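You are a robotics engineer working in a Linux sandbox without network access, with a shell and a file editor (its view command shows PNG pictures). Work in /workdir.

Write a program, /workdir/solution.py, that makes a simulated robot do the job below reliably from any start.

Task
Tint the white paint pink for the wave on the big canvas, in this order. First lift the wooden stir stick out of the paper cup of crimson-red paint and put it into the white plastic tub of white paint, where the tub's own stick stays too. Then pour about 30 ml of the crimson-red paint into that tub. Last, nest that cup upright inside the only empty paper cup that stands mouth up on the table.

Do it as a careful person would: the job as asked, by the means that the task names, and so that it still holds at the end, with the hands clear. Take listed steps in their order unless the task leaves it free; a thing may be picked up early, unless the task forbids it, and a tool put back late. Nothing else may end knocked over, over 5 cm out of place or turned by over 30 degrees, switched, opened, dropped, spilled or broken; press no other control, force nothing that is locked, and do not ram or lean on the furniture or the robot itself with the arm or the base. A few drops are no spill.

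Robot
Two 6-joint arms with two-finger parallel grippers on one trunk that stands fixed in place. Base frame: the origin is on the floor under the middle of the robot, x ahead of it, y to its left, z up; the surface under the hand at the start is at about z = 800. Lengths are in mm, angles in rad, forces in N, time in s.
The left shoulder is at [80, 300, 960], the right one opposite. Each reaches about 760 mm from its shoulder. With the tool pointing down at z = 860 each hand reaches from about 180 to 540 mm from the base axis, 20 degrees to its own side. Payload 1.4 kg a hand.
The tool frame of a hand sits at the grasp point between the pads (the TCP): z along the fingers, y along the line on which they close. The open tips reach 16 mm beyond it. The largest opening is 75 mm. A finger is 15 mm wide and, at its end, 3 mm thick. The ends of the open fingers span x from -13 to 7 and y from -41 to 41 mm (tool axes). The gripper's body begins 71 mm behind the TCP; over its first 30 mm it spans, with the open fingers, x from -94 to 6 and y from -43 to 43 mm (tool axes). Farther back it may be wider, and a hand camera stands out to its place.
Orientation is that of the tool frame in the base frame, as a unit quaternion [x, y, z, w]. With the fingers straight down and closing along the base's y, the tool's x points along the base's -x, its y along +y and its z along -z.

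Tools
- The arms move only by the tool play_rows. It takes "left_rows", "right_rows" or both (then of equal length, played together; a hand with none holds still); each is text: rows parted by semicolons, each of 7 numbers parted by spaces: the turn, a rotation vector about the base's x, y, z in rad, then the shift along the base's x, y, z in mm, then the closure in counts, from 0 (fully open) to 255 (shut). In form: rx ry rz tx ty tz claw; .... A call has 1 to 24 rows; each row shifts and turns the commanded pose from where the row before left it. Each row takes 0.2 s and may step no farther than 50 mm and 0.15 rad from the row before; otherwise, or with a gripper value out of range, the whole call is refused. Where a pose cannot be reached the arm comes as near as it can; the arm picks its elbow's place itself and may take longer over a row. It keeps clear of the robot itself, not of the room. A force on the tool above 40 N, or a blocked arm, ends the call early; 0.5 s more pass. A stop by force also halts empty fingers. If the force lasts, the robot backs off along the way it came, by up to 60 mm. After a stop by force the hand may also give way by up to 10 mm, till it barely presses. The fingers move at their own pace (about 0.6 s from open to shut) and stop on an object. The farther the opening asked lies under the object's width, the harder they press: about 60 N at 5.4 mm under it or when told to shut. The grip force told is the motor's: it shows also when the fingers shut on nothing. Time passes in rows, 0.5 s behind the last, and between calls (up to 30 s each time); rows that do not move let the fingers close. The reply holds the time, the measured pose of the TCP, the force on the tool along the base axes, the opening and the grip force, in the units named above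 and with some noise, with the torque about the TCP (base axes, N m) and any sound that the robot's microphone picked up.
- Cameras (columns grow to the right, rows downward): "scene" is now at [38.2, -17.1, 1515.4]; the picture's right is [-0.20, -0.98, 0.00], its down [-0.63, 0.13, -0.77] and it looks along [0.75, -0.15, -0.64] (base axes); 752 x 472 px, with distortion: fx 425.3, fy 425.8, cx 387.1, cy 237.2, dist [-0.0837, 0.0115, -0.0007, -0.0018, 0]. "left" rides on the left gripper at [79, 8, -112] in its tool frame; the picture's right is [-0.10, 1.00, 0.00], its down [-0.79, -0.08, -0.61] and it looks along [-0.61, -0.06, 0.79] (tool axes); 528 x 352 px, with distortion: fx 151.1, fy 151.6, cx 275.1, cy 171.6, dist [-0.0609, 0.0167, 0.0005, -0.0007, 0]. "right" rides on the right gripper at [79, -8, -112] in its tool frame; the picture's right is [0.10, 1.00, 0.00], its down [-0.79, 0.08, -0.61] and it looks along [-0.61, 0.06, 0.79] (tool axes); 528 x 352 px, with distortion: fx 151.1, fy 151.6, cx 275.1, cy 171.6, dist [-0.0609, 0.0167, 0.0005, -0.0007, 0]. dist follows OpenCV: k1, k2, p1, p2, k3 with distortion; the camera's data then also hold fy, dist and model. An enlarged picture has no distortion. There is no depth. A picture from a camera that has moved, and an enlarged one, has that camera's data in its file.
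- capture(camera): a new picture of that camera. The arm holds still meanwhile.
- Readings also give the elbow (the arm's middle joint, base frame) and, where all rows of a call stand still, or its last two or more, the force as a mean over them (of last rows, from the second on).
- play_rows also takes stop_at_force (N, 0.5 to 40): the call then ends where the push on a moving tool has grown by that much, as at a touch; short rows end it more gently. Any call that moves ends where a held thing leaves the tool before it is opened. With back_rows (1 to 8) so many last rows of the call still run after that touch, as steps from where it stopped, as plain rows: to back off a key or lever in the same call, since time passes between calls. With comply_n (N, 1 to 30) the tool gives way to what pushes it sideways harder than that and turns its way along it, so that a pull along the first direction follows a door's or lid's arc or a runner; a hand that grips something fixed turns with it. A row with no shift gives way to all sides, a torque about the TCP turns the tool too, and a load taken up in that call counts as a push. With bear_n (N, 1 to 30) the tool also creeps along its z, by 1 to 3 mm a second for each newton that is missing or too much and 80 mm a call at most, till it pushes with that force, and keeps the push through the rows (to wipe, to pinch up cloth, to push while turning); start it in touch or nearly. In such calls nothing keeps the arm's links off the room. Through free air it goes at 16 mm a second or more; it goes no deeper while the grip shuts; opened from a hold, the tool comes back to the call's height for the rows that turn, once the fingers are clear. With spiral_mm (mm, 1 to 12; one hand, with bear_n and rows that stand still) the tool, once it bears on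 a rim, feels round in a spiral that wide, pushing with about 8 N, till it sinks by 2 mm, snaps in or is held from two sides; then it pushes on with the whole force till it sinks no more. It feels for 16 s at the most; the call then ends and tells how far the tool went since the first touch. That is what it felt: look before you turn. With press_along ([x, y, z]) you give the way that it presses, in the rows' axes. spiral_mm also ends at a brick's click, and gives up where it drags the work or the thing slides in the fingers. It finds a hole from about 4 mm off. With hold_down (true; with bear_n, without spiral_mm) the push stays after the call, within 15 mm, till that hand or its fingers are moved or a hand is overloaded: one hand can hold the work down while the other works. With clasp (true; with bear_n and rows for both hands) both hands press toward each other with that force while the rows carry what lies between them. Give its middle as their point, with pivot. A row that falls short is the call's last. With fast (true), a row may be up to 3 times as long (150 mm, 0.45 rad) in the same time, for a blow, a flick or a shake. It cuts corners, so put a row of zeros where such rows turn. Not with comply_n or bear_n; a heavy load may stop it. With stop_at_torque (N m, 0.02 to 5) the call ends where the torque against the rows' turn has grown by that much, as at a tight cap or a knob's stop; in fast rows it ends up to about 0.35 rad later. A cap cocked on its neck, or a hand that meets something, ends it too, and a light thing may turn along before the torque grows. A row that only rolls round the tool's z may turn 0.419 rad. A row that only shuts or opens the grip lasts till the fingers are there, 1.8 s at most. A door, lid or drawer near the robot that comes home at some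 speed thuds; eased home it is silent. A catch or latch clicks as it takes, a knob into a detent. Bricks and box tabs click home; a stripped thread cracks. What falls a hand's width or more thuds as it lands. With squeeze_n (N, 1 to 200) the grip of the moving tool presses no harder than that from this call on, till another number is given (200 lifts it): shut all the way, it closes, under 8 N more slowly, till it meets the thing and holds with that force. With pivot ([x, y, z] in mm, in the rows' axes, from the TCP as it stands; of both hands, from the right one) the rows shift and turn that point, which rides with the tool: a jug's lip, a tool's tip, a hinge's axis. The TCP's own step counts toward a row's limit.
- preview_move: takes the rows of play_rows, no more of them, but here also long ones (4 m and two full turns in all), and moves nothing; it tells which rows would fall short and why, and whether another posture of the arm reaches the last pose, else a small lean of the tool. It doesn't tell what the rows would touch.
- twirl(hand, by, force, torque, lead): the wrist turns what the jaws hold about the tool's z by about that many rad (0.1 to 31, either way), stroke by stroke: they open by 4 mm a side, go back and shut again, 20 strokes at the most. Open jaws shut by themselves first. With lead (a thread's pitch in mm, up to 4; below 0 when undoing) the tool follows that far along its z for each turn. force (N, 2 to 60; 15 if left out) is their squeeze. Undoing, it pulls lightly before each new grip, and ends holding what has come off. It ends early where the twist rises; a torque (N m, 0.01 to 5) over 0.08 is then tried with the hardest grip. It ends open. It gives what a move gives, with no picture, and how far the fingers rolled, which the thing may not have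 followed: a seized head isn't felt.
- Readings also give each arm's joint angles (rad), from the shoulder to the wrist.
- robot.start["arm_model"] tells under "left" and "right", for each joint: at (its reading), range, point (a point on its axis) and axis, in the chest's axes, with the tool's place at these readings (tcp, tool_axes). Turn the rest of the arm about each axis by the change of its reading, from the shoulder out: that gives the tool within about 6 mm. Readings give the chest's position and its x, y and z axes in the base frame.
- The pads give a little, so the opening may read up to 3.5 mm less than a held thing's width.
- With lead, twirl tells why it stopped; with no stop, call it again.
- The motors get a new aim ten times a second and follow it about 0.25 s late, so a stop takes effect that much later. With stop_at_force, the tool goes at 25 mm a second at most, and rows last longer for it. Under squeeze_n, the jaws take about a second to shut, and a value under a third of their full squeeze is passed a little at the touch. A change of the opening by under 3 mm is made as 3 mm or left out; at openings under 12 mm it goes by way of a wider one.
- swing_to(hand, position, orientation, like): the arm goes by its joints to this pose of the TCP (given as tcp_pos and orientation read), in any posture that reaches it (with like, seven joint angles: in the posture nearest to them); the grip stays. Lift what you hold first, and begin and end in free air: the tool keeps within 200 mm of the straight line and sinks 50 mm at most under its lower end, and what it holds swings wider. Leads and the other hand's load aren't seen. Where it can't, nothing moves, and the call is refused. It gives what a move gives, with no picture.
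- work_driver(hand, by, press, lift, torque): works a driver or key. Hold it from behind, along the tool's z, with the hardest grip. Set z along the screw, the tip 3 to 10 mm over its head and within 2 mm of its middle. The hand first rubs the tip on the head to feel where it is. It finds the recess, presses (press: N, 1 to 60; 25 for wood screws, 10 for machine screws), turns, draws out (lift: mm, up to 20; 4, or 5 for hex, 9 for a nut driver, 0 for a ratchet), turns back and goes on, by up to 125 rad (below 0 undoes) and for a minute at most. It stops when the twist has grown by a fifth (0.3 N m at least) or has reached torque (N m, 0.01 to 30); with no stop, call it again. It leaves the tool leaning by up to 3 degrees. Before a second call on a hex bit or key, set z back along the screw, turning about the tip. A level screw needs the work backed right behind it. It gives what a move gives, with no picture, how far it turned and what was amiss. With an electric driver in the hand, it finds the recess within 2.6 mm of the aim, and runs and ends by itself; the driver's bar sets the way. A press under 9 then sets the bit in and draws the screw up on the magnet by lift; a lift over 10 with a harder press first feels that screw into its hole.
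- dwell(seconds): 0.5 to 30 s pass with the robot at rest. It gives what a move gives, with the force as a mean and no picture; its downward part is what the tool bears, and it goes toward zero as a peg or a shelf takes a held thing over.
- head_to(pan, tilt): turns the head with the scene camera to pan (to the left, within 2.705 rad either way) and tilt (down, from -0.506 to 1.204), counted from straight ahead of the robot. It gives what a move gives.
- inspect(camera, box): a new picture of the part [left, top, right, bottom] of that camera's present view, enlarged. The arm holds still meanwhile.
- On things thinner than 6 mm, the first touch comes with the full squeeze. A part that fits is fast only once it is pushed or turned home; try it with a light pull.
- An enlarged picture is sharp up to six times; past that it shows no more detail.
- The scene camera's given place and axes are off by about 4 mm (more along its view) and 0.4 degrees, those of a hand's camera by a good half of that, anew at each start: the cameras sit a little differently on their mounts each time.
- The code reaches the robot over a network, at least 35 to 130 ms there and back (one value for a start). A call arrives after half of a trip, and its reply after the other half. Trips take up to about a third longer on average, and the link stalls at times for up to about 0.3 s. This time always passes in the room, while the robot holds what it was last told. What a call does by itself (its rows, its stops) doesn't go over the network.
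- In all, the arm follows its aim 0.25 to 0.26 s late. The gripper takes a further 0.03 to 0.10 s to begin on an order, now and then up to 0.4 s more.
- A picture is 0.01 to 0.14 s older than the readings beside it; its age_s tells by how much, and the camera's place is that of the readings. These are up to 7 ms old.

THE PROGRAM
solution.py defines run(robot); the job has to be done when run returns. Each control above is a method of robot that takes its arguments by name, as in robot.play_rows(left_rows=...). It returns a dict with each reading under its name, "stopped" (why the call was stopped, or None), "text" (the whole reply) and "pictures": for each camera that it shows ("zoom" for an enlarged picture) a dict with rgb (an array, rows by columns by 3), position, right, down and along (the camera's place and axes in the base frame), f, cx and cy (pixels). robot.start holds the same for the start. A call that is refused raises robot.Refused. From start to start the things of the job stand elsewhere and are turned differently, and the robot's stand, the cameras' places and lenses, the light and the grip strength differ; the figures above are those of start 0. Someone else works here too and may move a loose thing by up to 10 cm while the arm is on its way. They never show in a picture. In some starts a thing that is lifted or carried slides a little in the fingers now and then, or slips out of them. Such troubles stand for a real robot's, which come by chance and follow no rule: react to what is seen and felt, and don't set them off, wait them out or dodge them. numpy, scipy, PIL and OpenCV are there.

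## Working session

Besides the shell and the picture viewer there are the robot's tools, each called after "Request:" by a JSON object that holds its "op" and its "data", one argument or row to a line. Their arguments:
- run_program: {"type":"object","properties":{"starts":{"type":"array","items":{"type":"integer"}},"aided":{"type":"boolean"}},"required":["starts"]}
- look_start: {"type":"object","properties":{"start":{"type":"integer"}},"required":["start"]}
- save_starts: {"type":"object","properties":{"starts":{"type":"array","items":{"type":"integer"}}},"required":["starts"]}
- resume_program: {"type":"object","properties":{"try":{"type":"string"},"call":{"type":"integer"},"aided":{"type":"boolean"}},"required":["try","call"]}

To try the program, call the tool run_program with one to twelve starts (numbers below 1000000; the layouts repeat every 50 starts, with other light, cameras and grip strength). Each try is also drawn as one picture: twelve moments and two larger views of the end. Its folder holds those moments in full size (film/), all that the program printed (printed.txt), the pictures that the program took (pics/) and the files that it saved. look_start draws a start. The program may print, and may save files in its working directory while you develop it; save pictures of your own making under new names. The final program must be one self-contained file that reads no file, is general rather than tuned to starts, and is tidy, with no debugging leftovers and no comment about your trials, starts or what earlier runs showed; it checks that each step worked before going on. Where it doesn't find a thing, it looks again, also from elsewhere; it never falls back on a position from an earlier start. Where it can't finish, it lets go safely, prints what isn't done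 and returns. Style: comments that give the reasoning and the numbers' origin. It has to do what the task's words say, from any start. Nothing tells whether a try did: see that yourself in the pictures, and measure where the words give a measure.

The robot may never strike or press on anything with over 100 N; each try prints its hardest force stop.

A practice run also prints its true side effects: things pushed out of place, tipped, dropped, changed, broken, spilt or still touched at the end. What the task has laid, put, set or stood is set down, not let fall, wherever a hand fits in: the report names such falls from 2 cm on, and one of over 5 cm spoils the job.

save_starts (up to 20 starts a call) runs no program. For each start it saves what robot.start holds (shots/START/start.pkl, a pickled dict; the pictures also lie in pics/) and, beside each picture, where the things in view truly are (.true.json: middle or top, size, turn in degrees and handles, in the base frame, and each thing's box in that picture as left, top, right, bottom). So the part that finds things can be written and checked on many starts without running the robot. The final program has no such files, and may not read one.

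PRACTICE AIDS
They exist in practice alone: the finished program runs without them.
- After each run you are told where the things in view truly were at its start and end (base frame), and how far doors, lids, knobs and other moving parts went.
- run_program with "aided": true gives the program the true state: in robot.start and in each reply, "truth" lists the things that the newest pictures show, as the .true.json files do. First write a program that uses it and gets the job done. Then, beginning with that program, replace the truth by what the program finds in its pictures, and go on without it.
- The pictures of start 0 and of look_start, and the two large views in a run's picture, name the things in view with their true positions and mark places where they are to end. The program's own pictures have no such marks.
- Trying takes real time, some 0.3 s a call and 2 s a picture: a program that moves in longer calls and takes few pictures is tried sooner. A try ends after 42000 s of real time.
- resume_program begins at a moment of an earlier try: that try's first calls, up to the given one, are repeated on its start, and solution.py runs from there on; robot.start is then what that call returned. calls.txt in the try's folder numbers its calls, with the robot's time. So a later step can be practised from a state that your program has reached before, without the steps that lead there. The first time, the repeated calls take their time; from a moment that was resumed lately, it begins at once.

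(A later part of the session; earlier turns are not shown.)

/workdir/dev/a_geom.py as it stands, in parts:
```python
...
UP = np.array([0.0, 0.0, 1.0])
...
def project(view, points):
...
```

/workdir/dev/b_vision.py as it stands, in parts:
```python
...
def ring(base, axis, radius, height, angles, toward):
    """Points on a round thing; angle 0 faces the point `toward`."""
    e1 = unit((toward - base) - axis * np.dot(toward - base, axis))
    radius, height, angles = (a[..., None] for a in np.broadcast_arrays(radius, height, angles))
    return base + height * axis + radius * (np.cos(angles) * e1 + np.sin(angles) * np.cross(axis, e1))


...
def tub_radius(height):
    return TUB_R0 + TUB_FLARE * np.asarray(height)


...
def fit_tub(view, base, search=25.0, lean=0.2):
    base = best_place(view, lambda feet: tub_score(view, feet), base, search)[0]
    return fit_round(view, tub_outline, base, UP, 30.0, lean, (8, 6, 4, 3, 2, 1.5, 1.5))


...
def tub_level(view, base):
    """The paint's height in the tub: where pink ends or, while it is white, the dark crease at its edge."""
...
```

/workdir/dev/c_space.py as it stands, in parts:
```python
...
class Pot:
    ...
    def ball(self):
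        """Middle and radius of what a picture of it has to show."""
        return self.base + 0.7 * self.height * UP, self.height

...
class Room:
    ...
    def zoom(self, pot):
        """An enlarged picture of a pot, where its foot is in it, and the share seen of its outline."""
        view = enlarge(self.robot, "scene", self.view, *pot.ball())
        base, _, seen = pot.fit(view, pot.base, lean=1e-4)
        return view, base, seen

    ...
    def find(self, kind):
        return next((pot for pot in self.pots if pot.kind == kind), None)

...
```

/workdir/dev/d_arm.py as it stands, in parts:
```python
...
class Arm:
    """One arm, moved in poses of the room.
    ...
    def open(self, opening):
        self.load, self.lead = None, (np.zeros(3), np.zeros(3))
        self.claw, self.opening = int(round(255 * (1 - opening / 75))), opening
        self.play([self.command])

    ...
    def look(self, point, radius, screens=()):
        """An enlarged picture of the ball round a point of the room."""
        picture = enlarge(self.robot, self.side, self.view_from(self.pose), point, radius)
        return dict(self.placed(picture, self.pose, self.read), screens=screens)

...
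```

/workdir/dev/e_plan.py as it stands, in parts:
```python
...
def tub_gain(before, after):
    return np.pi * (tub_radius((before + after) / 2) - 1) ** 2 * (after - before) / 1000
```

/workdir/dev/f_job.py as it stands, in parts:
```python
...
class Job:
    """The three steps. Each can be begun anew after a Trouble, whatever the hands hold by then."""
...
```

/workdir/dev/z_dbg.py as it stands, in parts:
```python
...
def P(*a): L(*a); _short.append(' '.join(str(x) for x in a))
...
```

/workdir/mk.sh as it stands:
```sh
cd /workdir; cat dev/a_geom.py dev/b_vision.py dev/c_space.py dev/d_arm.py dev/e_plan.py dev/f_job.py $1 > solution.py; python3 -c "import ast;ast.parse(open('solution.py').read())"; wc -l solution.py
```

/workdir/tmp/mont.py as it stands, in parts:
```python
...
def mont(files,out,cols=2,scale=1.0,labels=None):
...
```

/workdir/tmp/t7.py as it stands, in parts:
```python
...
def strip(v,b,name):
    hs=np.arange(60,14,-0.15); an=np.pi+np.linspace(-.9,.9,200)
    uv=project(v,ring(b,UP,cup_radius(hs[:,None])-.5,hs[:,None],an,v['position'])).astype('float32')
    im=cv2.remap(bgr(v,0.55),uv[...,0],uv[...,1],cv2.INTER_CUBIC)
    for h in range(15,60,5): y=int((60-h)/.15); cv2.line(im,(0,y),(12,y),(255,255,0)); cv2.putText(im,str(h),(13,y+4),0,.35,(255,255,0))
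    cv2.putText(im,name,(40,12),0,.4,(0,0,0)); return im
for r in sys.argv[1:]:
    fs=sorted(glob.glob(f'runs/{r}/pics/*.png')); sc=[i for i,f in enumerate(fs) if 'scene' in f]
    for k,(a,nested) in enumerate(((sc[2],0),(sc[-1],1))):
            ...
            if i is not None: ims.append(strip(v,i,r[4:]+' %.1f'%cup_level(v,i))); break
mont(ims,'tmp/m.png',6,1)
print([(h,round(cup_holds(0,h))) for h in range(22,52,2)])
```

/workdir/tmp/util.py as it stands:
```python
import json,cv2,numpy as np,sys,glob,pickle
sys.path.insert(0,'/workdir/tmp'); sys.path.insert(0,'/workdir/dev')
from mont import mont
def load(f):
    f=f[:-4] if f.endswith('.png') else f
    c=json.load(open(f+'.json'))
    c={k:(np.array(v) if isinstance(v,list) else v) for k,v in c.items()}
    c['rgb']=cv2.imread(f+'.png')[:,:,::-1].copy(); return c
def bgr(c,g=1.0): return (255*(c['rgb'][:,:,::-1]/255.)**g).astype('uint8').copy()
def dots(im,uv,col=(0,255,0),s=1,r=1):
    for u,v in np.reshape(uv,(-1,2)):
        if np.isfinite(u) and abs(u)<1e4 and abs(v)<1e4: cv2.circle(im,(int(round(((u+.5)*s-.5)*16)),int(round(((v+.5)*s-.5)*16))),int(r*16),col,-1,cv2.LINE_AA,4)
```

Request:
{"op": "run_program", "data": {
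  "starts": [0,2,9,11,12,13,16,20,33,38],
  "aided": true
}}

```text
start 0: the program ran to its end; ended at 256 s after 169 calls; force stops 0; side effects: none; picture: runs/032_start0/film.png
truly, at the start (base frame, mm): magenta stir stick middle [675.0, -112.0, 867.0], turned 148.0 degrees; white paint tub middle [510.0, -185.0, 854.0], turned 90.0 degrees; magenta paint cup middle [693.0, -123.0, 839.0], turned 90.0 degrees; empty paper cup middle [768.0, 27.0, 839.0], turned 87.0 degrees; white stir stick middle [507.0, -176.0, 861.0], turned 109.0 degrees; upturned paper cup middle [654.0, -228.0, 839.0], turned -50.0 degrees; airbrush trigger middle [512.0, -35.0, 811.0], slid to -0.0 (shut 0.0, open 3.0); airbrush middle [522.0, -8.0, 808.0], turned 179.0 degrees; blue stir stick middle [758.0, -68.0, 867.0], turned -173.0 degrees
truly, at the end (base frame, mm): magenta stir stick middle [496.0, -180.0, 862.0], turned 112.0 degrees; white paint tub middle [510.0, -185.0, 854.0], turned 90.0 degrees; magenta paint cup middle [763.0, 28.0, 868.0], turned 132.0 degrees; empty paper cup middle [763.0, 28.0, 839.0], turned 79.0 degrees; white stir stick middle [509.0, -176.0, 862.0], turned 110.0 degrees; upturned paper cup middle [654.0, -228.0, 839.0], turned -50.0 degrees
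truly, parts that move: airbrush trigger slides from 0 (shut) to 3 (open) mm: -0 at the start, -0 to -0 on the way, -0 at the end
Done: about 33 ml poured.
shut l 14.6 [649.9 -96.2 909.4] az-34 p20
release stick [ 497.8 -204.7  806.1] tilt 20.0
shut r 59.2 [ 693.8 -127.5  869.8] az-12 p24
release cup [678.1 -67.4 801.2] tilt 0.5
  true [675.0, -62.0, 839.0] 1 [800.0, 879.0]
shut l 60.2 [675.8 -65.3 869.3] az-46 p21
tip: paint 87.4 poured 0.0 aim 63.7 reached 63.8 true 64
poured 33.1 err 5.1
release cup [774.6  20.2 819.1] tilt 7.2
  true [763.0, 28.0, 859.0] 0 [820.0, 899.0]

start 2: the program ran to its end; ended at 111 s after 108 calls; force stops 0; side effects: none; picture: runs/032_start2/film.png
truly, at the start (base frame, mm): magenta stir stick middle [675.0, -112.0, 867.0], turned 148.0 degrees; white paint tub middle [510.0, -185.0, 854.0], turned 90.0 degrees; magenta paint cup middle [693.0, -123.0, 839.0], turned 90.0 degrees; empty paper cup middle [715.0, 88.0, 839.0], turned 10.0 degrees; white stir stick middle [507.0, -176.0, 861.0], turned 109.0 degrees; upturned paper cup middle [654.0, -228.0, 839.0], turned -50.0 degrees; airbrush middle [522.0, -8.0, 808.0], turned 179.0 degrees; blue stir stick middle [758.0, -68.0, 867.0], turned -173.0 degrees
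truly, at the end (base frame, mm): magenta stir stick middle [493.0, -180.0, 864.0], turned 109.0 degrees; white paint tub middle [510.0, -185.0, 854.0], turned 90.0 degrees; magenta paint cup middle [693.0, -123.0, 839.0], turned 90.0 degrees; empty paper cup middle [715.0, 88.0, 839.0], turned 10.0 degrees; white stir stick middle [507.0, -176.0, 861.0], turned 109.0 degrees; upturned paper cup middle [654.0, -228.0, 839.0], turned -50.0 degrees; airbrush trigger middle [512.0, -35.0, 811.0], slid to -0.0 (shut 0.0, open 3.0); airbrush middle [522.0, -8.0, 808.0], turned 179.0 degrees
truly, parts that move: airbrush trigger slides from 0 (shut) to 3 (open) mm: -0 at the start, -0 to -0 on the way, -0 at the end
Setback: the cup is out of this arm's reach
Setback: no arm has a clear way
Setback: no arm has a clear way
Setback: no arm has a clear way
Setback: no arm has a clear way
Not done: the paint is not poured; the cup is not nested
shut l 14.7 [650.9 -93.2 913.5] az-32 p20
release stick [ 494.4 -201.4  805.7] tilt 19.6
TROUBLE 62 the cup is out of this arm's reach
TROUBLE 71 no arm has a clear way
TROUBLE 80 no arm has a clear way
TROUBLE 89 no arm has a clear way
TROUBLE 98 no arm has a clear way

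start 9: the program ran to its end; ended at 189 s after 136 calls; force stops 0; side effects: none; picture: runs/032_start9/film.png
truly, at the start (base frame, mm): magenta stir stick middle [675.0, -62.0, 867.0], turned 148.0 degrees; white paint tub middle [510.0, -135.0, 854.0], turned 90.0 degrees; magenta paint cup middle [693.0, -73.0, 839.0], turned 90.0 degrees; empty paper cup middle [617.0, 143.0, 839.0], turned -178.0 degrees; white stir stick middle [507.0, -126.0, 861.0], turned 109.0 degrees; upturned paper cup middle [654.0, -178.0, 839.0], turned -50.0 degrees; airbrush middle [522.0, 42.0, 808.0], turned 179.0 degrees; airbrush trigger middle [512.0, 15.0, 811.0], slid to -0.0 (shut 0.0, open 3.0)
truly, at the end (base frame, mm): magenta stir stick middle [496.0, -131.0, 863.0], turned 111.0 degrees; white paint tub middle [510.0, -135.0, 854.0], turned 90.0 degrees; magenta paint cup middle [619.0, 144.0, 870.0], turned 142.0 degrees; empty paper cup middle [619.0, 144.0, 839.0], turned -178.0 degrees; white stir stick middle [510.0, -125.0, 861.0], turned 111.0 degrees
truly, parts that move: airbrush trigger slides from 0 (shut) to 3 (open) mm: -0 at the start, -0 to -0 on the way, -0 at the end
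Setback: the tub does not show
Done: about 30 ml poured.
shut l 14.7 [650.2 -44.2 914.9] az-32 p25
release stick [ 496.5 -155.   809.4] tilt 20.5
shut r 58.7 [695.9 -72.8 868.3] az-13 p24
tip: paint 102.4 poured 0.0 aim 59.6 reached 59.5 true 60
TROUBLE 98 the tub does not show
poured 29.9 err 5.9
release cup [625.6 147.1 828.5] tilt 0.6
  true [620.0, 143.0, 869.0] 0 [829.0, 908.0]

start 11: the program ran to its end; ended at 206 s after 136 calls; force stops 0; side effects: none; picture: runs/032_start11/film.png
truly, at the start (base frame, mm): magenta stir stick middle [675.0, -62.0, 867.0], turned 148.0 degrees; white paint tub middle [510.0, -135.0, 854.0], turned 90.0 degrees; magenta paint cup middle [693.0, -73.0, 839.0], turned 90.0 degrees; empty paper cup middle [706.0, 74.0, 839.0], turned -164.0 degrees; white stir stick middle [507.0, -126.0, 861.0], turned 109.0 degrees; upturned paper cup middle [654.0, -178.0, 839.0], turned -50.0 degrees; airbrush middle [522.0, 42.0, 808.0], turned 179.0 degrees; airbrush trigger middle [512.0, 15.0, 811.0], slid to -0.0 (shut 0.0, open 3.0)
truly, at the end (base frame, mm): magenta stir stick middle [496.0, -131.0, 863.0], turned 111.0 degrees; white paint tub middle [510.0, -135.0, 854.0], turned 90.0 degrees; magenta paint cup middle [706.0, 71.0, 870.0], turned 137.0 degrees; empty paper cup middle [706.0, 71.0, 839.0], turned -162.0 degrees; white stir stick middle [510.0, -125.0, 861.0], turned 111.0 degrees
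truly, parts that move: airbrush trigger slides from 0 (shut) to 3 (open) mm: -0 at the start, -0 to -0 on the way, -0 at the end
Setback: the tub does not show
Done: about 30 ml poured.
shut l 14.8 [658.1 -44.  913.8] az-32 p25
release stick [ 504.  -153.7  806.2] tilt 20.1
shut r 60.9 [696.1 -69.3 868.2] az-17 p21
tip: paint 99.2 poured 0.0 aim 60.4 reached 60.7 true 60
TROUBLE 98 the tub does not show
poured 29.9 err 6.2
release cup [718.   76.1 827.5] tilt 0.2
  true [705.0, 72.0, 869.0] 1 [829.0, 909.0]

start 12: the program ran to its end; ended at 177 s after 130 calls; force stops 0; side effects: none; picture: runs/032_start12/film.png
truly, at the start (base frame, mm): magenta stir stick middle [575.0, -62.0, 867.0], turned 148.0 degrees; white paint tub middle [410.0, -135.0, 854.0], turned 90.0 degrees; magenta paint cup middle [593.0, -73.0, 839.0], turned 90.0 degrees; empty paper cup middle [723.0, 106.0, 839.0], turned -162.0 degrees; white stir stick middle [407.0, -126.0, 861.0], turned 109.0 degrees; upturned paper cup middle [554.0, -178.0, 839.0], turned -50.0 degrees; airbrush middle [422.0, 42.0, 808.0], turned 179.0 degrees; airbrush trigger middle [412.0, 15.0, 811.0], slid to -0.0 (shut 0.0, open 3.0); blue stir stick middle [658.0, -18.0, 867.0], turned -173.0 degrees; large wet canvas middle [750.0, -450.0, 893.0], turned 90.0 degrees; blue paint cup middle [679.0, -16.0, 839.0], turned 90.0 degrees
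truly, at the end (base frame, mm): magenta stir stick middle [396.0, -131.0, 863.0], turned 111.0 degrees; white paint tub middle [410.0, -135.0, 854.0], turned 90.0 degrees; magenta paint cup middle [724.0, 107.0, 869.0], turned 96.0 degrees; empty paper cup middle [724.0, 107.0, 839.0], turned -162.0 degrees; white stir stick middle [410.0, -125.0, 861.0], turned 111.0 degrees; upturned paper cup middle [554.0, -178.0, 839.0], turned -50.0 degrees; upturned paper cup middle [554.0, -722.0, 839.0], turned -50.0 degrees
truly, parts that move: airbrush trigger slides from 0 (shut) to 3 (open) mm: -0 at the start, -0 to -0 on the way, -0 at the end; relief valve pull knob slides from 0 (shut) to 5 (open) mm: -0 at the start, -0 to -0 on the way, -0 at the end
Done: about 27 ml poured.
shut l 14.9 [552.1 -41.8 914.1] az-30 p25
release stick [ 399.3 -150.6  807. ] tilt 20.2
shut l 60.4 [596.2 -69.4 868.3] az-11 p24
tip: paint 89.7 poured 0.0 aim 63.1 reached 63.2 true 63
poured 26.9 err 6.9
release cup [728.5 107.6 827.9] tilt 0.2
  true [723.0, 108.0, 869.0] 1 [828.0, 909.0]

start 13: the program ran to its end; ended at 179 s after 132 calls; force stops 0; side effects: none; picture: runs/032_start13/film.png
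truly, at the start (base frame, mm): magenta stir stick middle [675.0, -62.0, 867.0], turned 148.0 degrees; white paint tub middle [510.0, -135.0, 854.0], turned 90.0 degrees; magenta paint cup middle [693.0, -73.0, 839.0], turned 90.0 degrees; empty paper cup middle [734.0, 90.0, 839.0], turned 27.0 degrees; white stir stick middle [507.0, -126.0, 861.0], turned 109.0 degrees; upturned paper cup middle [654.0, -178.0, 839.0], turned -50.0 degrees; airbrush middle [522.0, 42.0, 808.0], turned 179.0 degrees
truly, at the end (base frame, mm): magenta stir stick middle [490.0, -134.0, 863.0], turned 122.0 degrees; white paint tub middle [510.0, -135.0, 854.0], turned 90.0 degrees; magenta paint cup middle [735.0, 90.0, 868.0], turned 96.0 degrees; empty paper cup middle [735.0, 90.0, 839.0], turned 24.0 degrees; white stir stick middle [507.0, -126.0, 861.0], turned 109.0 degrees
truly, parts that move: airbrush trigger slides from 0 (shut) to 3 (open) mm: -0 at the start, -0 to -0 on the way, -0 at the end
Done: about 28 ml poured.
shut l 14.8 [642.5 -42.3 913.2] az-32 p25
release stick [ 494.3 -155.7  807. ] tilt 20.4
shut l 57.7 [686.9 -72.3 864. ] az-16 p21
tip: paint 98.3 poured 0.0 aim 60.7 reached 60.8 true 61
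poured 28.4 err 6.5
release cup [733.1  88.6 829.5] tilt 0.2
  true [736.0, 90.0, 869.0] 1 [829.0, 909.0]

start 16: the program ran to its end; ended at 223 s after 148 calls; force stops 0; side effects: none; picture: runs/032_start16/film.png
truly, at the start (base frame, mm): magenta stir stick middle [625.0, -62.0, 867.0], turned 148.0 degrees; white paint tub middle [460.0, -135.0, 854.0], turned 90.0 degrees; magenta paint cup middle [643.0, -73.0, 839.0], turned 90.0 degrees; empty paper cup middle [643.0, 109.0, 839.0], turned -114.0 degrees; white stir stick middle [457.0, -126.0, 861.0], turned 109.0 degrees; upturned paper cup middle [604.0, -178.0, 839.0], turned -50.0 degrees; airbrush middle [472.0, 42.0, 808.0], turned 179.0 degrees; airbrush trigger middle [462.0, 15.0, 811.0], slid to -0.0 (shut 0.0, open 3.0); blue stir stick middle [708.0, -18.0, 867.0], turned -173.0 degrees; large wet canvas middle [800.0, -450.0, 893.0], turned 90.0 degrees; blue paint cup middle [729.0, -16.0, 839.0], turned 90.0 degrees
truly, at the end (base frame, mm): magenta stir stick middle [446.0, -131.0, 863.0], turned 111.0 degrees; white paint tub middle [460.0, -135.0, 854.0], turned 90.0 degrees; magenta paint cup middle [642.0, 110.0, 869.0], turned 94.0 degrees; empty paper cup middle [642.0, 110.0, 839.0], turned -116.0 degrees; white stir stick middle [460.0, -125.0, 861.0], turned 111.0 degrees; upturned paper cup middle [604.0, -178.0, 839.0], turned -50.0 degrees
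truly, parts that move: airbrush trigger slides from 0 (shut) to 3 (open) mm: -0 at the start, -0 to -0 on the way, -0 at the end
Done: about 42 ml poured.
shut l 14.6 [600.8 -46.9 911.3] az-30 p25
release stick [ 444.6 -145.4  807.1] tilt 12.2
shut l 59.2 [648.1 -72.3 868.9] az-11 p24
tip: paint 103.3 poured 0.0 aim 59.3 reached 59.2 true 59
tip: paint 103.3 poured 25.3 aim 59.9 reached 59.7 true 61
poured 41.6 err 3.1
release cup [649.7 110.7 828.5] tilt 0.2
  true [643.0, 111.0, 869.0] 1 [829.0, 909.0]

start 20: the program ran to its end; ended at 293 s after 190 calls; force stops 0; side effects: none; picture: runs/032_start20/film.png
truly, at the start (base frame, mm): magenta stir stick middle [725.0, -62.0, 867.0], turned 148.0 degrees; white paint tub middle [560.0, -135.0, 854.0], turned 90.0 degrees; magenta paint cup middle [743.0, -73.0, 839.0], turned 90.0 degrees; empty paper cup middle [770.0, 107.0, 839.0], turned -68.0 degrees; white stir stick middle [557.0, -126.0, 861.0], turned 109.0 degrees; airbrush middle [572.0, 42.0, 808.0], turned 179.0 degrees; upturned paper cup middle [704.0, -178.0, 839.0], turned -50.0 degrees
truly, at the end (base frame, mm): magenta stir stick middle [542.0, -132.0, 863.0], turned 117.0 degrees; white paint tub middle [560.0, -135.0, 854.0], turned 90.0 degrees; magenta paint cup middle [769.0, 107.0, 868.0], turned 130.0 degrees; empty paper cup middle [769.0, 107.0, 839.0], turned -69.0 degrees; white stir stick middle [557.0, -127.0, 862.0], turned 109.0 degrees
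truly, parts that move: airbrush trigger slides from 0 (shut) to 3 (open) mm: -0 at the start, -0 to -0 on the way, -0 at the end
Done: about 41 ml poured.
shut l 14.6 [712.4 -54.6 910.6] az-34 p20
release stick [ 562.6 -171.4  807.3] tilt 20.1
shut r 58.4 [753.9 -84.5 869.2] az-13 p21
release cup [616.8 -25.8 799.2] tilt 0.3
  true [609.0, -16.0, 840.0] 2 [799.0, 881.0]
shut l 60.1 [621.  -26.1 871.5] az-42 p24
tip: paint 107.2 poured 0.0 aim 58.3 reached 58.2 true 58
tip: paint 107.2 poured 23.0 aim 59.6 reached 59.5 true 60
poured 40.8 err 4.2
release cup [787.6  97.  827.2] tilt 0.2
  true [768.0, 108.0, 868.0] 1 [828.0, 909.0]

start 33: the program ran to its end; ended at 202 s after 141 calls; force stops 0; side effects: none; picture: runs/032_start33/film.png
truly, at the start (base frame, mm): magenta stir stick middle [725.0, -62.0, 867.0], turned 148.0 degrees; white paint tub middle [560.0, -135.0, 854.0], turned 90.0 degrees; magenta paint cup middle [743.0, -73.0, 839.0], turned 90.0 degrees; empty paper cup middle [737.0, 63.0, 839.0], turned 99.0 degrees; white stir stick middle [557.0, -126.0, 861.0], turned 109.0 degrees; airbrush middle [572.0, 42.0, 808.0], turned 179.0 degrees; upturned paper cup middle [704.0, -178.0, 839.0], turned -50.0 degrees
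truly, at the end (base frame, mm): magenta stir stick middle [539.0, -135.0, 864.0], turned 128.0 degrees; white paint tub middle [560.0, -135.0, 854.0], turned 90.0 degrees; magenta paint cup middle [737.0, 64.0, 868.0], turned 130.0 degrees; empty paper cup middle [737.0, 64.0, 839.0], turned 99.0 degrees; white stir stick middle [557.0, -126.0, 862.0], turned 109.0 degrees
truly, parts that move: airbrush trigger slides from 0 (shut) to 3 (open) mm: -0 at the start, -0 to -0 on the way, -0 at the end
Setback: the tub does not show
Done: about 28 ml poured.
shut l 14.6 [687.4 -40.9 909.1] az-32 p20
release stick [ 544.1 -158.8  807.4] tilt 20.2
shut r 61.0 [734.5 -75.4 868.6] az-12 p19
tip: paint 89.4 poured 0.0 aim 63.2 reached 63.1 true 63
TROUBLE 101 the tub does not show
poured 27.6 err 6.5
release cup [738.3  59.  830.5] tilt 5.4
  true [736.0, 63.0, 872.0] 4 [829.0, 915.0]

start 38: the program ran to its end; ended at 576 s after 344 calls; force stops 0; side effects: magenta cup is still touched; magenta cup does not stay where it was left; picture: runs/032_start38/film.png
truly, at the start (base frame, mm): magenta stir stick middle [675.0, -12.0, 867.0], turned 148.0 degrees; white paint tub middle [510.0, -85.0, 854.0], turned 90.0 degrees; magenta paint cup middle [693.0, -23.0, 839.0], turned 90.0 degrees; empty paper cup middle [811.0, 124.0, 839.0], turned 3.0 degrees; white stir stick middle [507.0, -76.0, 861.0], turned 109.0 degrees; airbrush middle [522.0, 92.0, 808.0], turned 179.0 degrees; airbrush trigger middle [512.0, 65.0, 811.0], slid to -0.0 (shut 0.0, open 3.0); upturned paper cup middle [654.0, -128.0, 839.0], turned -50.0 degrees; blue stir stick middle [758.0, 32.0, 867.0], turned -173.0 degrees
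truly, at the end (base frame, mm): magenta stir stick middle [494.0, -80.0, 864.0], turned 109.0 degrees; white paint tub middle [510.0, -85.0, 854.0], turned 90.0 degrees; magenta paint cup middle [504.0, -104.0, 963.0], turned 113.0 degrees; empty paper cup middle [811.0, 124.0, 839.0], turned 3.0 degrees; white stir stick middle [508.0, -76.0, 861.0], turned 108.0 degrees; upturned paper cup middle [654.0, -128.0, 839.0], turned -50.0 degrees; airbrush trigger middle [512.0, 65.0, 811.0], slid to -0.0 (shut 0.0, open 3.0); airbrush middle [522.0, 92.0, 808.0], turned 179.0 degrees; blue stir stick middle [757.0, 34.0, 866.0], turned -176.0 degrees; blue paint cup middle [779.0, 34.0, 839.0], turned 90.0 degrees; violet stir stick middle [884.0, 18.0, 867.0], turned 167.0 degrees; violet paint cup middle [905.0, 13.0, 839.0], turned 90.0 degrees
truly, parts that move: airbrush trigger slides from 0 (shut) to 3 (open) mm: -0 at the start, -0 to -0 on the way, -0 at the end
Setback: stopped in row 15 (right hand): the held thing left the tool; the commanded pose is now the measured one
Setback: the empty cup is out of reach
shut l 14.4 [653.1 -10.4 913.3] az-34 p25
release stick [ 503.9 -122.7  811.9] tilt 20.8
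shut r 60.4 [696.7 -38.7 867.3] az-11 p24
STOPPED stopped in row 15 (right hand): the held thing left the tool; the commanded pose is now the measured one
TROUBLE 89 stopped in row 15 (right hand): the held thing left the tool; the commanded pose is now the measured one
release cup [650.4 -31.  889.3] tilt 0.3
  true [654.0, -9.0, 839.0] 0 [800.0, 878.0]
shut l 59.3 [659.1 -22.9 869.8] az-55 p28
release cup [644.5  -6.  799.5] tilt 0.7
  true [635.0, 9.0, 840.0] 1 [800.0, 880.0]
shut l 61.2 [641.7  -8.6 869.4] az-58 p28
release cup [624.8 -10.1 801.2] tilt 0.9
  true [616.0, 7.0, 840.0] 2 [799.0, 881.0]
shut l 60.0 [620.4  -8.5 866.6] az-68 p28
release cup [602.3 -11.7 803.1] tilt 0.4
  true [597.0, -1.0, 841.0] 5 [798.0, 885.0]
TROUBLE 213 the empty cup is out of reach
shut l 59.3 [604.9 -16.9 868.3] az-75 p24
release cup [564.6  19.4 800.6] tilt 0.7
  true [556.0, 32.0, 841.0] 4 [798.0, 884.0]
shut l 59.3 [561.4  18.4 868.5] az-41 p28
release cup [466.1  -3.9 800.3] tilt 0.9
  true [459.0, 10.0, 839.0] 0 [800.0, 879.0]
shut l 58.9 [467.6  -4.8 870.6] az-64 p29
tip: paint 83.8 poured 0.0 aim 64.8 reached 64.8 true 66
 1056, in nest_pose
    return load.hand(base + height * UP + ahead * heading(azimuth), azimuth, tilting(azimuth + np.pi, slant))
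                                                                                     ~~~~~~~~^~~~~~~
TypeError: unsupported operand type(s) for +: 'NoneType' and 'float'
```

```bash
cd /workdir; python3 tmp/t7.py 032_start16 032_start20 032_start0 032_start12 032_start13 032_start9 >/dev/null; cp tmp/m.png tmp/m0.png; cat > tmp/t8.py <<'EOF'
from lib import *
ims=[]
for r in sys.argv[1:]:
    calls=[l.split() for l in open(f'runs/{r}/calls.txt')]; pc=[int(c[0]) for c in calls if c[-1] in('inspect','capture')]
    fs=[f for f in sorted(glob.glob(f'runs/{r}/pics/*.png')) if '/000_' not in f]; T=json.load(open(glob.glob('shots/%d/pics/*scene.true.json'%(int(r.split('start')[1])%50))[0]))['things']
    tub=np.array([*[x for x in T if x['name']=='white paint tub'][0]['centre'][:2],800.]); got=[]
    for c,f in zip(pc,fs):
        if 'scene' in f: continue
        v=load(f)
        if v['rgb'].shape[1]==528 or np.linalg.norm(project(v,tub+75*UP)-[376,236])>70: continue
        b,_,seen=fit_tub(v,tub,lean=1e-4)
        if seen>.6: got.append((c,v,b,seen))
    print(r,[(c,round(tub_level(v,b),1),round(s,2),round(b[2]-800,1)) for c,v,b,s in got])
    for c,v,b,s in got[-4:]:
        hs=np.arange(82,50,-0.2); an=np.pi+np.linspace(-1.1,1.1,300)
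        uv=project(v,ring(b,UP,tub_radius(hs[:,None])-.5,hs[:,None],an,v['position'])).astype('float32')
        im=cv2.remap(bgr(v,1),uv[...,0],uv[...,1],cv2.INTER_CUBIC)
        for h in range(55,82,5): y=int((82-h)/.2); cv2.line(im,(0,y),(12,y),(255,0,0)); cv2.putText(im,str(h),(13,y+4),0,.35,(255,0,0))
        cv2.putText(im,'%s c%d %.1f'%(r[4:],c,tub_level(v,b)),(60,12),0,.4,(0,0,0)); ims.append(im)
mont(ims,'tmp/m.png',4,1)
EOF
python3 tmp/t8.py 032_start16 032_start20 028_start5 | sed 's/np.float64//g'
```

```text
032_start16 [(14, (64.9), (0.85), (0.9)), (39, (64.7), (0.81), (1.2)), (60, (63.6), (0.83), (1.0)), (103, (66.9), (0.82), (1.4)), (121, (69.0), (0.8), (1.3)), (148, (69.1), (0.83), (1.1))]
032_start20 [(13, (64.6), (0.97), (3.3)), (38, (64.6), (0.97), (3.5)), (59, (63.8), (0.95), (3.5)), (101, (63.9), (0.96), (3.3)), (143, (66.8), (0.93), (3.3)), (161, (69.1), (0.91), (3.3)), (190, (69.1), (0.97), (3.4))]
028_start5 [(14, (64.5), (0.76), (-7.3)), (40, (64.4), (0.66), (-7.0)), (60, (63.7), (0.77), (-7.2)), (103, (65.9), (0.77), (-7.1)), (122, (68.2), (0.75), (-7.2)), (154, (68.2), (0.75), (-7.1))]
```

View /workdir/tmp/m0.png

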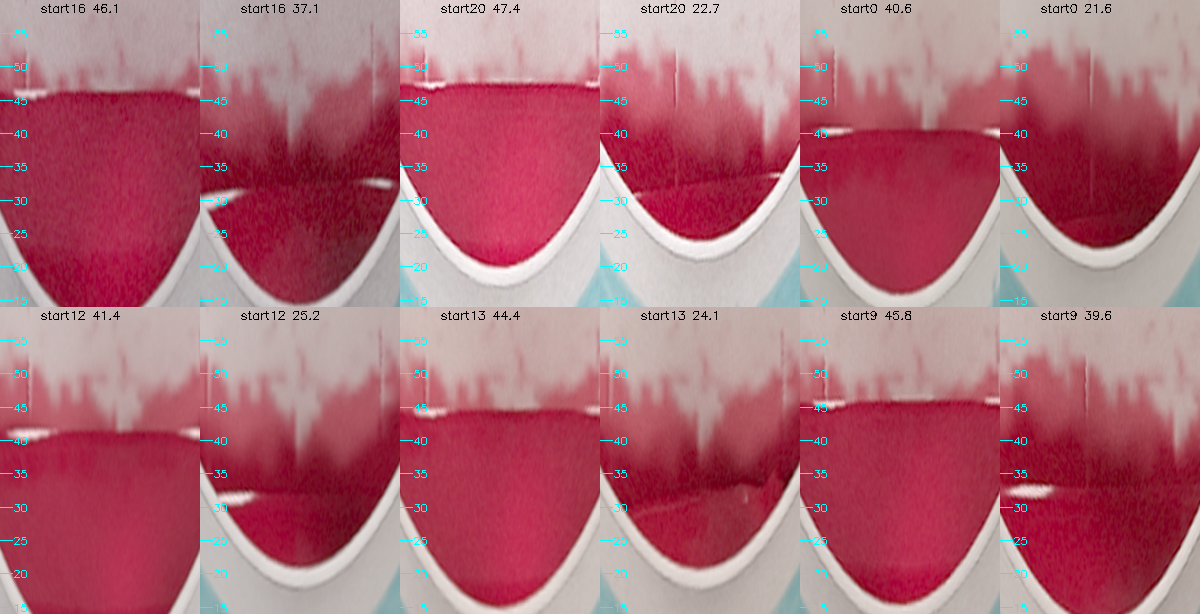

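View /workdir/tmp/m.png

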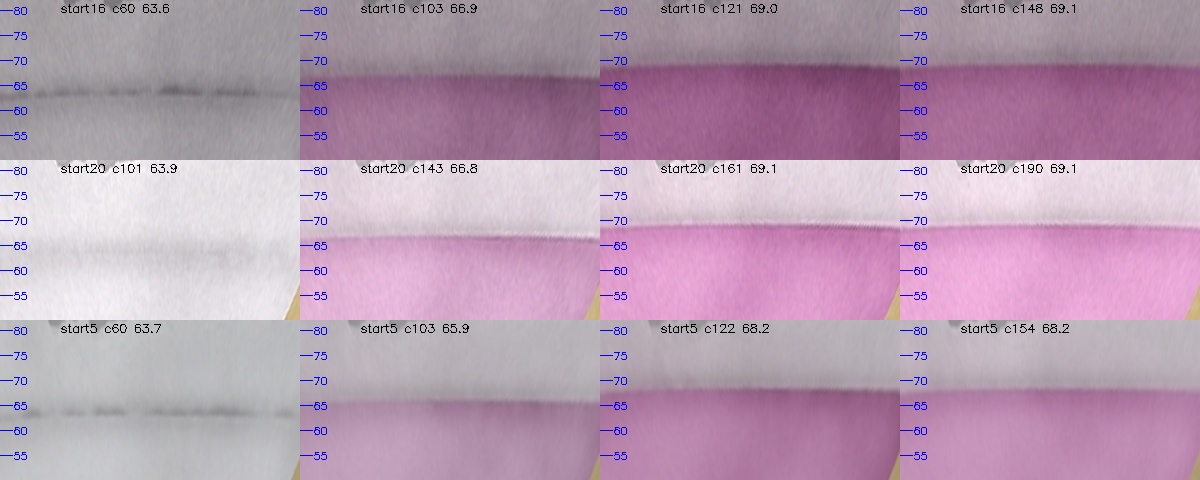

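```bash
cd /workdir && cat > tmp/exp1.py <<'EOF'

import pickle as _pk
_rest = Arm.rest
def _rest2(s, seconds=1.2):
    if seconds != 5: return _rest(s, seconds)
    j = _T['job']; tub = j.room.find('tub'); t0 = s.reply['time']
    for k in range(12):
        v, b, seen = j.room.zoom(tub)
        lv = tub_level(v, tub.seen)
        if k in (0, 4): s.look(*tub.ball())
        _rest(s, 0.5 if k < 7 else 2.5)
        P('t %.1f seen %.2f level %.1f ml %.1f tilt %s' % (s.reply['time'] - t0, seen, lv, tub_gain(j.white, lv), _T['cup']['tilt']))
Arm.rest = _rest2
Job.nest = lambda s: None
EOF
cat dev/z_dbg.py tmp/exp1.py > tmp/z1.py; sh mk.sh tmp/z1.py
```

```text
1548 solution.py
```

Request:
{"op": "run_program", "data": {
  "starts": [16,9],
  "aided": true
}}

```text
start 16: the program ran to its end; ended at 171 s after 129 calls; force stops 0; side effects: magenta cup is still touched; picture: runs/033_start16/film.png
truly, at the start (base frame, mm): magenta stir stick middle [625.0, -62.0, 867.0], turned 148.0 degrees; white paint tub middle [460.0, -135.0, 854.0], turned 90.0 degrees; magenta paint cup middle [643.0, -73.0, 839.0], turned 90.0 degrees; empty paper cup middle [643.0, 109.0, 839.0], turned -114.0 degrees; white stir stick middle [457.0, -126.0, 861.0], turned 109.0 degrees; upturned paper cup middle [604.0, -178.0, 839.0], turned -50.0 degrees; airbrush middle [472.0, 42.0, 808.0], turned 179.0 degrees; airbrush trigger middle [462.0, 15.0, 811.0], slid to -0.0 (shut 0.0, open 3.0); blue stir stick middle [708.0, -18.0, 867.0], turned -173.0 degrees; large wet canvas middle [800.0, -450.0, 893.0], turned 90.0 degrees; blue paint cup middle [729.0, -16.0, 839.0], turned 90.0 degrees
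truly, at the end (base frame, mm): magenta stir stick middle [445.0, -130.0, 863.0], turned 110.0 degrees; white paint tub middle [460.0, -135.0, 854.0], turned 90.0 degrees; magenta paint cup middle [621.0, 110.0, 987.0], turned 97.0 degrees; empty paper cup middle [643.0, 109.0, 839.0], turned -114.0 degrees; blue stir stick middle [708.0, -17.0, 867.0], turned -174.0 degrees; blue paint cup middle [729.0, -16.0, 839.0], turned 90.0 degrees; airbrush middle [472.0, 42.0, 808.0], turned 179.0 degrees; airbrush trigger middle [462.0, 15.0, 811.0], slid to -0.0 (shut 0.0, open 3.0); violet stir stick middle [834.0, -32.0, 867.0], turned 167.0 degrees; white stir stick middle [459.0, -126.0, 861.0], turned 110.0 degrees; violet paint cup middle [855.0, -37.0, 839.0], turned 90.0 degrees; upturned paper cup middle [604.0, -178.0, 839.0], turned -50.0 degrees; purple stir stick middle [939.0, -55.0, 866.0], turned 154.0 degrees; purple paint cup middle [959.0, -64.0, 839.0], turned 90.0 degrees
truly, parts that move: airbrush trigger slides from 0 (shut) to 3 (open) mm: -0 at the start, -0 to -0 on the way, -0 at the end
Done: about 26 ml poured.
shut l 14.6 [602.3 -45.3 914. ] az-30 p25
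release stick [ 449.8 -153.3  806.1] tilt 20.1
shut l 59.2 [649.  -70.2 868.9] az-8 p24
t 1.6 seen 0.61 level 52.0 ml -87.1 tilt 59
t 3.1 seen 0.65 level 52.0 ml -87.1 tilt 59
t 4.5 seen 0.63 level 51.8 ml -88.5 tilt 59
t 5.8 seen 0.61 level 51.6 ml -90.0 tilt 59
t 7.3 seen 0.63 level 51.4 ml -91.4 tilt 59
t 8.7 seen 0.61 level 51.4 ml -91.4 tilt 59
t 10.1 seen 0.59 level 51.2 ml -92.9 tilt 59
t 13.6 seen 0.59 level 51.2 ml -92.9 tilt 59
t 17.0 seen 0.58 level 66.5 ml 21.4 tilt 59
t 20.4 seen 0.57 level 66.7 ml 23.0 tilt 59
t 23.7 seen 0.59 level 66.3 ml 19.9 tilt 59
t 27.1 seen 0.57 level 66.7 ml 23.0 tilt 59
tip: paint 103.3 poured 0.0 aim 59.3 reached 59.5 true None
poured 26.1 err 7.2

start 9: the program ran to its end; ended at 170 s after 135 calls; force stops 0; side effects: magenta cup is still touched; picture: runs/033_start9/film.png
truly, at the start (base frame, mm): magenta stir stick middle [675.0, -62.0, 867.0], turned 148.0 degrees; white paint tub middle [510.0, -135.0, 854.0], turned 90.0 degrees; magenta paint cup middle [693.0, -73.0, 839.0], turned 90.0 degrees; empty paper cup middle [617.0, 143.0, 839.0], turned -178.0 degrees; white stir stick middle [507.0, -126.0, 861.0], turned 109.0 degrees; upturned paper cup middle [654.0, -178.0, 839.0], turned -50.0 degrees; airbrush middle [522.0, 42.0, 808.0], turned 179.0 degrees; airbrush trigger middle [512.0, 15.0, 811.0], slid to -0.0 (shut 0.0, open 3.0)
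truly, at the end (base frame, mm): magenta stir stick middle [495.0, -130.0, 863.0], turned 110.0 degrees; white paint tub middle [510.0, -135.0, 854.0], turned 90.0 degrees; magenta paint cup middle [324.0, -432.0, 1007.0], turned 94.0 degrees; empty paper cup middle [617.0, 143.0, 839.0], turned -178.0 degrees; white stir stick middle [510.0, -126.0, 861.0], turned 110.0 degrees
truly, parts that move: airbrush trigger slides from 0 (shut) to 3 (open) mm: -0 at the start, -0 to -0 on the way, -0 at the end
Setback: the tub does not show
Done: about 31 ml poured.
shut l 14.7 [651.1 -43.9 911.3] az-34 p25
release stick [ 495.4 -152.   806.9] tilt 20.2
shut r 58.7 [695.  -71.  868.6] az-13 p24
t 1.3 seen 0.47 level 68.2 ml 36.1 tilt 57
t 2.6 seen 0.41 level 66.3 ml 21.4 tilt 57
t 3.8 seen 0.47 level 73.2 ml 75.3 tilt 57
t 5.0 seen 0.46 level 70.8 ml 56.4 tilt 57
t 6.3 seen 0.49 level 71.2 ml 59.5 tilt 57
t 7.5 seen 0.46 level 53.0 ml -78.3 tilt 57
t 8.7 seen 0.47 level 78.1 ml 114.4 tilt 57
t 11.9 seen 0.44 level 70.8 ml 56.4 tilt 57
t 15.1 seen 0.51 level 66.7 ml 24.5 tilt 57
t 18.3 seen 0.49 level 69.3 ml 44.7 tilt 57
t 21.6 seen 0.49 level 64.2 ml 5.3 tilt 57
t 24.8 seen 0.45 level 62.5 ml -7.6 tilt 57
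tip: paint 100.1 poured 0.0 aim 60.2 reached 60.4 true None
TROUBLE 125 the tub does not show
poured 30.7 err 5.9
```

```bash
cd /workdir; ls; wc -l dev/*.py; cat mk.sh; cat dev/z_dbg.py
```

```text
dev
dev_bak1
mk.sh
pics
runs
shots
solution.py
start0
tmp
  179 dev/a_geom.py
   37 dev/arm0.py
  432 dev/b_vision.py
  128 dev/c_space.py
  233 dev/d_arm.py
   19 dev/dbg.py
   36 dev/e1.py
  177 dev/e_plan.py
  318 dev/f_job.py
   48 dev/kin.py
   60 dev/p1.py
   44 dev/p2.py
   37 dev/p3.py
   28 dev/p4.py
   24 dev/p5.py
   67 dev/z_dbg.py
 1867 total
cd /workdir; cat dev/a_geom.py dev/b_vision.py dev/c_space.py dev/d_arm.py dev/e_plan.py dev/f_job.py $1 > solution.py; python3 -c "import ast;ast.parse(open('solution.py').read())"; wc -l solution.py


# ======== development only
import json as _json, traceback as _tb
np.set_printoptions(suppress=True, precision=1, linewidth=200)
_log = open('log.txt', 'w'); _short = []; _T = {}; _n = [0]
def L(*a): print('%3d' % _n[0], *a, file=_log, flush=True)
def P(*a): L(*a); _short.append(' '.join(str(x) for x in a))
_D = lambda a: np.round(np.degrees(a), 1)
def _ap(g): return '%s az%.0f p%.0f' % (g[0], _D(bearing(g[1][:, 2])), _D(np.arcsin(-g[1][2, 2])))
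class _Spy:
    def __init__(s, r): s._r = r; s.start = r.start; s.Refused = r.Refused
    def __getattr__(s, k):
        f = getattr(s._r, k)
        def g(**kw):
            r = f(**kw); _n[0] += 1
            for t in r.get('truth') or []:
                if isinstance(t, dict) and 'centre' in t and 'upturned' not in t['name']:
                    o = _T.get(t['name'])
                    if t['name'] == 'magenta paint cup':
                        _T['cup'] = t
                        if k == 'dwell' and kw['seconds'] > 3: _T['tilt'] = t['tilt']
                    if o and np.linalg.norm(np.subtract(o['centre'], t['centre'])) > 2.5: L('   TRUTH', t['name'], t['centre'], t.get('yaw'), t.get('tilt'), t.get('foot_top_z'))
                    if not o or np.linalg.norm(np.subtract(o['centre'], t['centre'])) > 2.5: _T[t['name']] = t
            if r.get('stopped'): P('STOPPED', r['stopped'])
            x = [q for q in r if q not in s.start and 'joints allow' not in q and q != 'truth' and 'mean' not in q and 'times' not in q and q != 'taken']
            if x: L('   NOTE', {k: str(r[k])[:150] for k in x})
            return r
        return g
def _wrap(cls, name, after):
    f = getattr(cls, name)
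    def g(s, *a, **k):
        r = f(s, *a, **k); after(r, s, *a, **k); return r
    setattr(cls, name, g)
_wrap(Arm, 'reach', lambda r, s, *p, **k: L('reach', s.side[0], _ap(p[-1]), 'miss', s.pose[0] - p[-1][0], 'tw', _D(turn_vector(s.pose[1] @ p[-1][1].T)), 'lead', s.lead[0], 'slack %.0f' % s.slack([s.pose])[0]))
_wrap(Arm, 'correct', lambda r, s, seen, ax, base: L('  sight', seen - base, 'ax', _D(ax[:2]), 'off', s.offset, 'twist', _D(turn_vector(s.twist)), 'tcp-base', s.pose[0] - base))
_wrap(Arm, 'calibrate', lambda r, s: L('mount', s.mount))
_wrap(Arm, 'shut', lambda r, s: (L if s.load else P)('shut', s.side[0], s.width, _ap(s.pose)))
_wrap(Job, 'check_load', lambda r, s, a: L('  load', a.load.kind, a.load.foot, _D(np.arcsin(a.load.axis[1:])), 'w', a.width))
_wrap(Job, 'survey', lambda r, s, *k: L('survey', [(p.kind, p.base[:2].round().tolist(), _D(p.leans).tolist(), p.level and round(float(p.level), 1), int(getattr(p, 'wood', 0))) for p in s.room.pots]))
_wrap(Job, 'tip', lambda r, s, a, last: P('tip: paint %.1f poured %.1f aim %.1f reached %.1f true %s' % (s.paint, s.poured, _D(last), _D(s.tilt), _T.get('tilt'))))
_wrap(Job, 'pour', lambda r, s: P('poured %.1f err %.1f' % (s.poured, _D(s.head_needed))))
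_rel = Arm.open
def _release(s, o):
    if s.load: f, a = s.load.place(s.pose); P('release', s.load.kind, f, 'tilt', _D(np.arccos(a[2])))
    if s.load and _T.get('cup') and s.load.kind == 'cup': P('  true', _T['cup']['centre'], _T['cup']['tilt'], _T['cup']['foot_top_z'])
    _rel(s, o)
Arm.open = _release
for _name in ('fit_round', 'fit_stick'):
    def _mk(f, name):
        def g(*a, **k):
            r = f(*a, **k)
            if r[2] < 0.8 and 'screens' in a[0]: L('   weak', name, round(r[2], 2))
            return r
        return g
    globals()[_name] = _mk(globals()[_name], _name)
_ti = Trouble.__init__
def _tinit(s, *a): P('TROUBLE', _n[0], *a); _ti(s, *a)
Trouble.__init__ = _tinit
_Job = Job.__init__
def _jinit(s, r): _Job(s, r); _T['job'] = s
Job.__init__ = _jinit
_run = run
def run(robot):
    try: _run(_Spy(robot))
    except Exception: L(_tb.format_exc()); P(_tb.format_exc()[-300:])
    print('\n'.join(_short))
```

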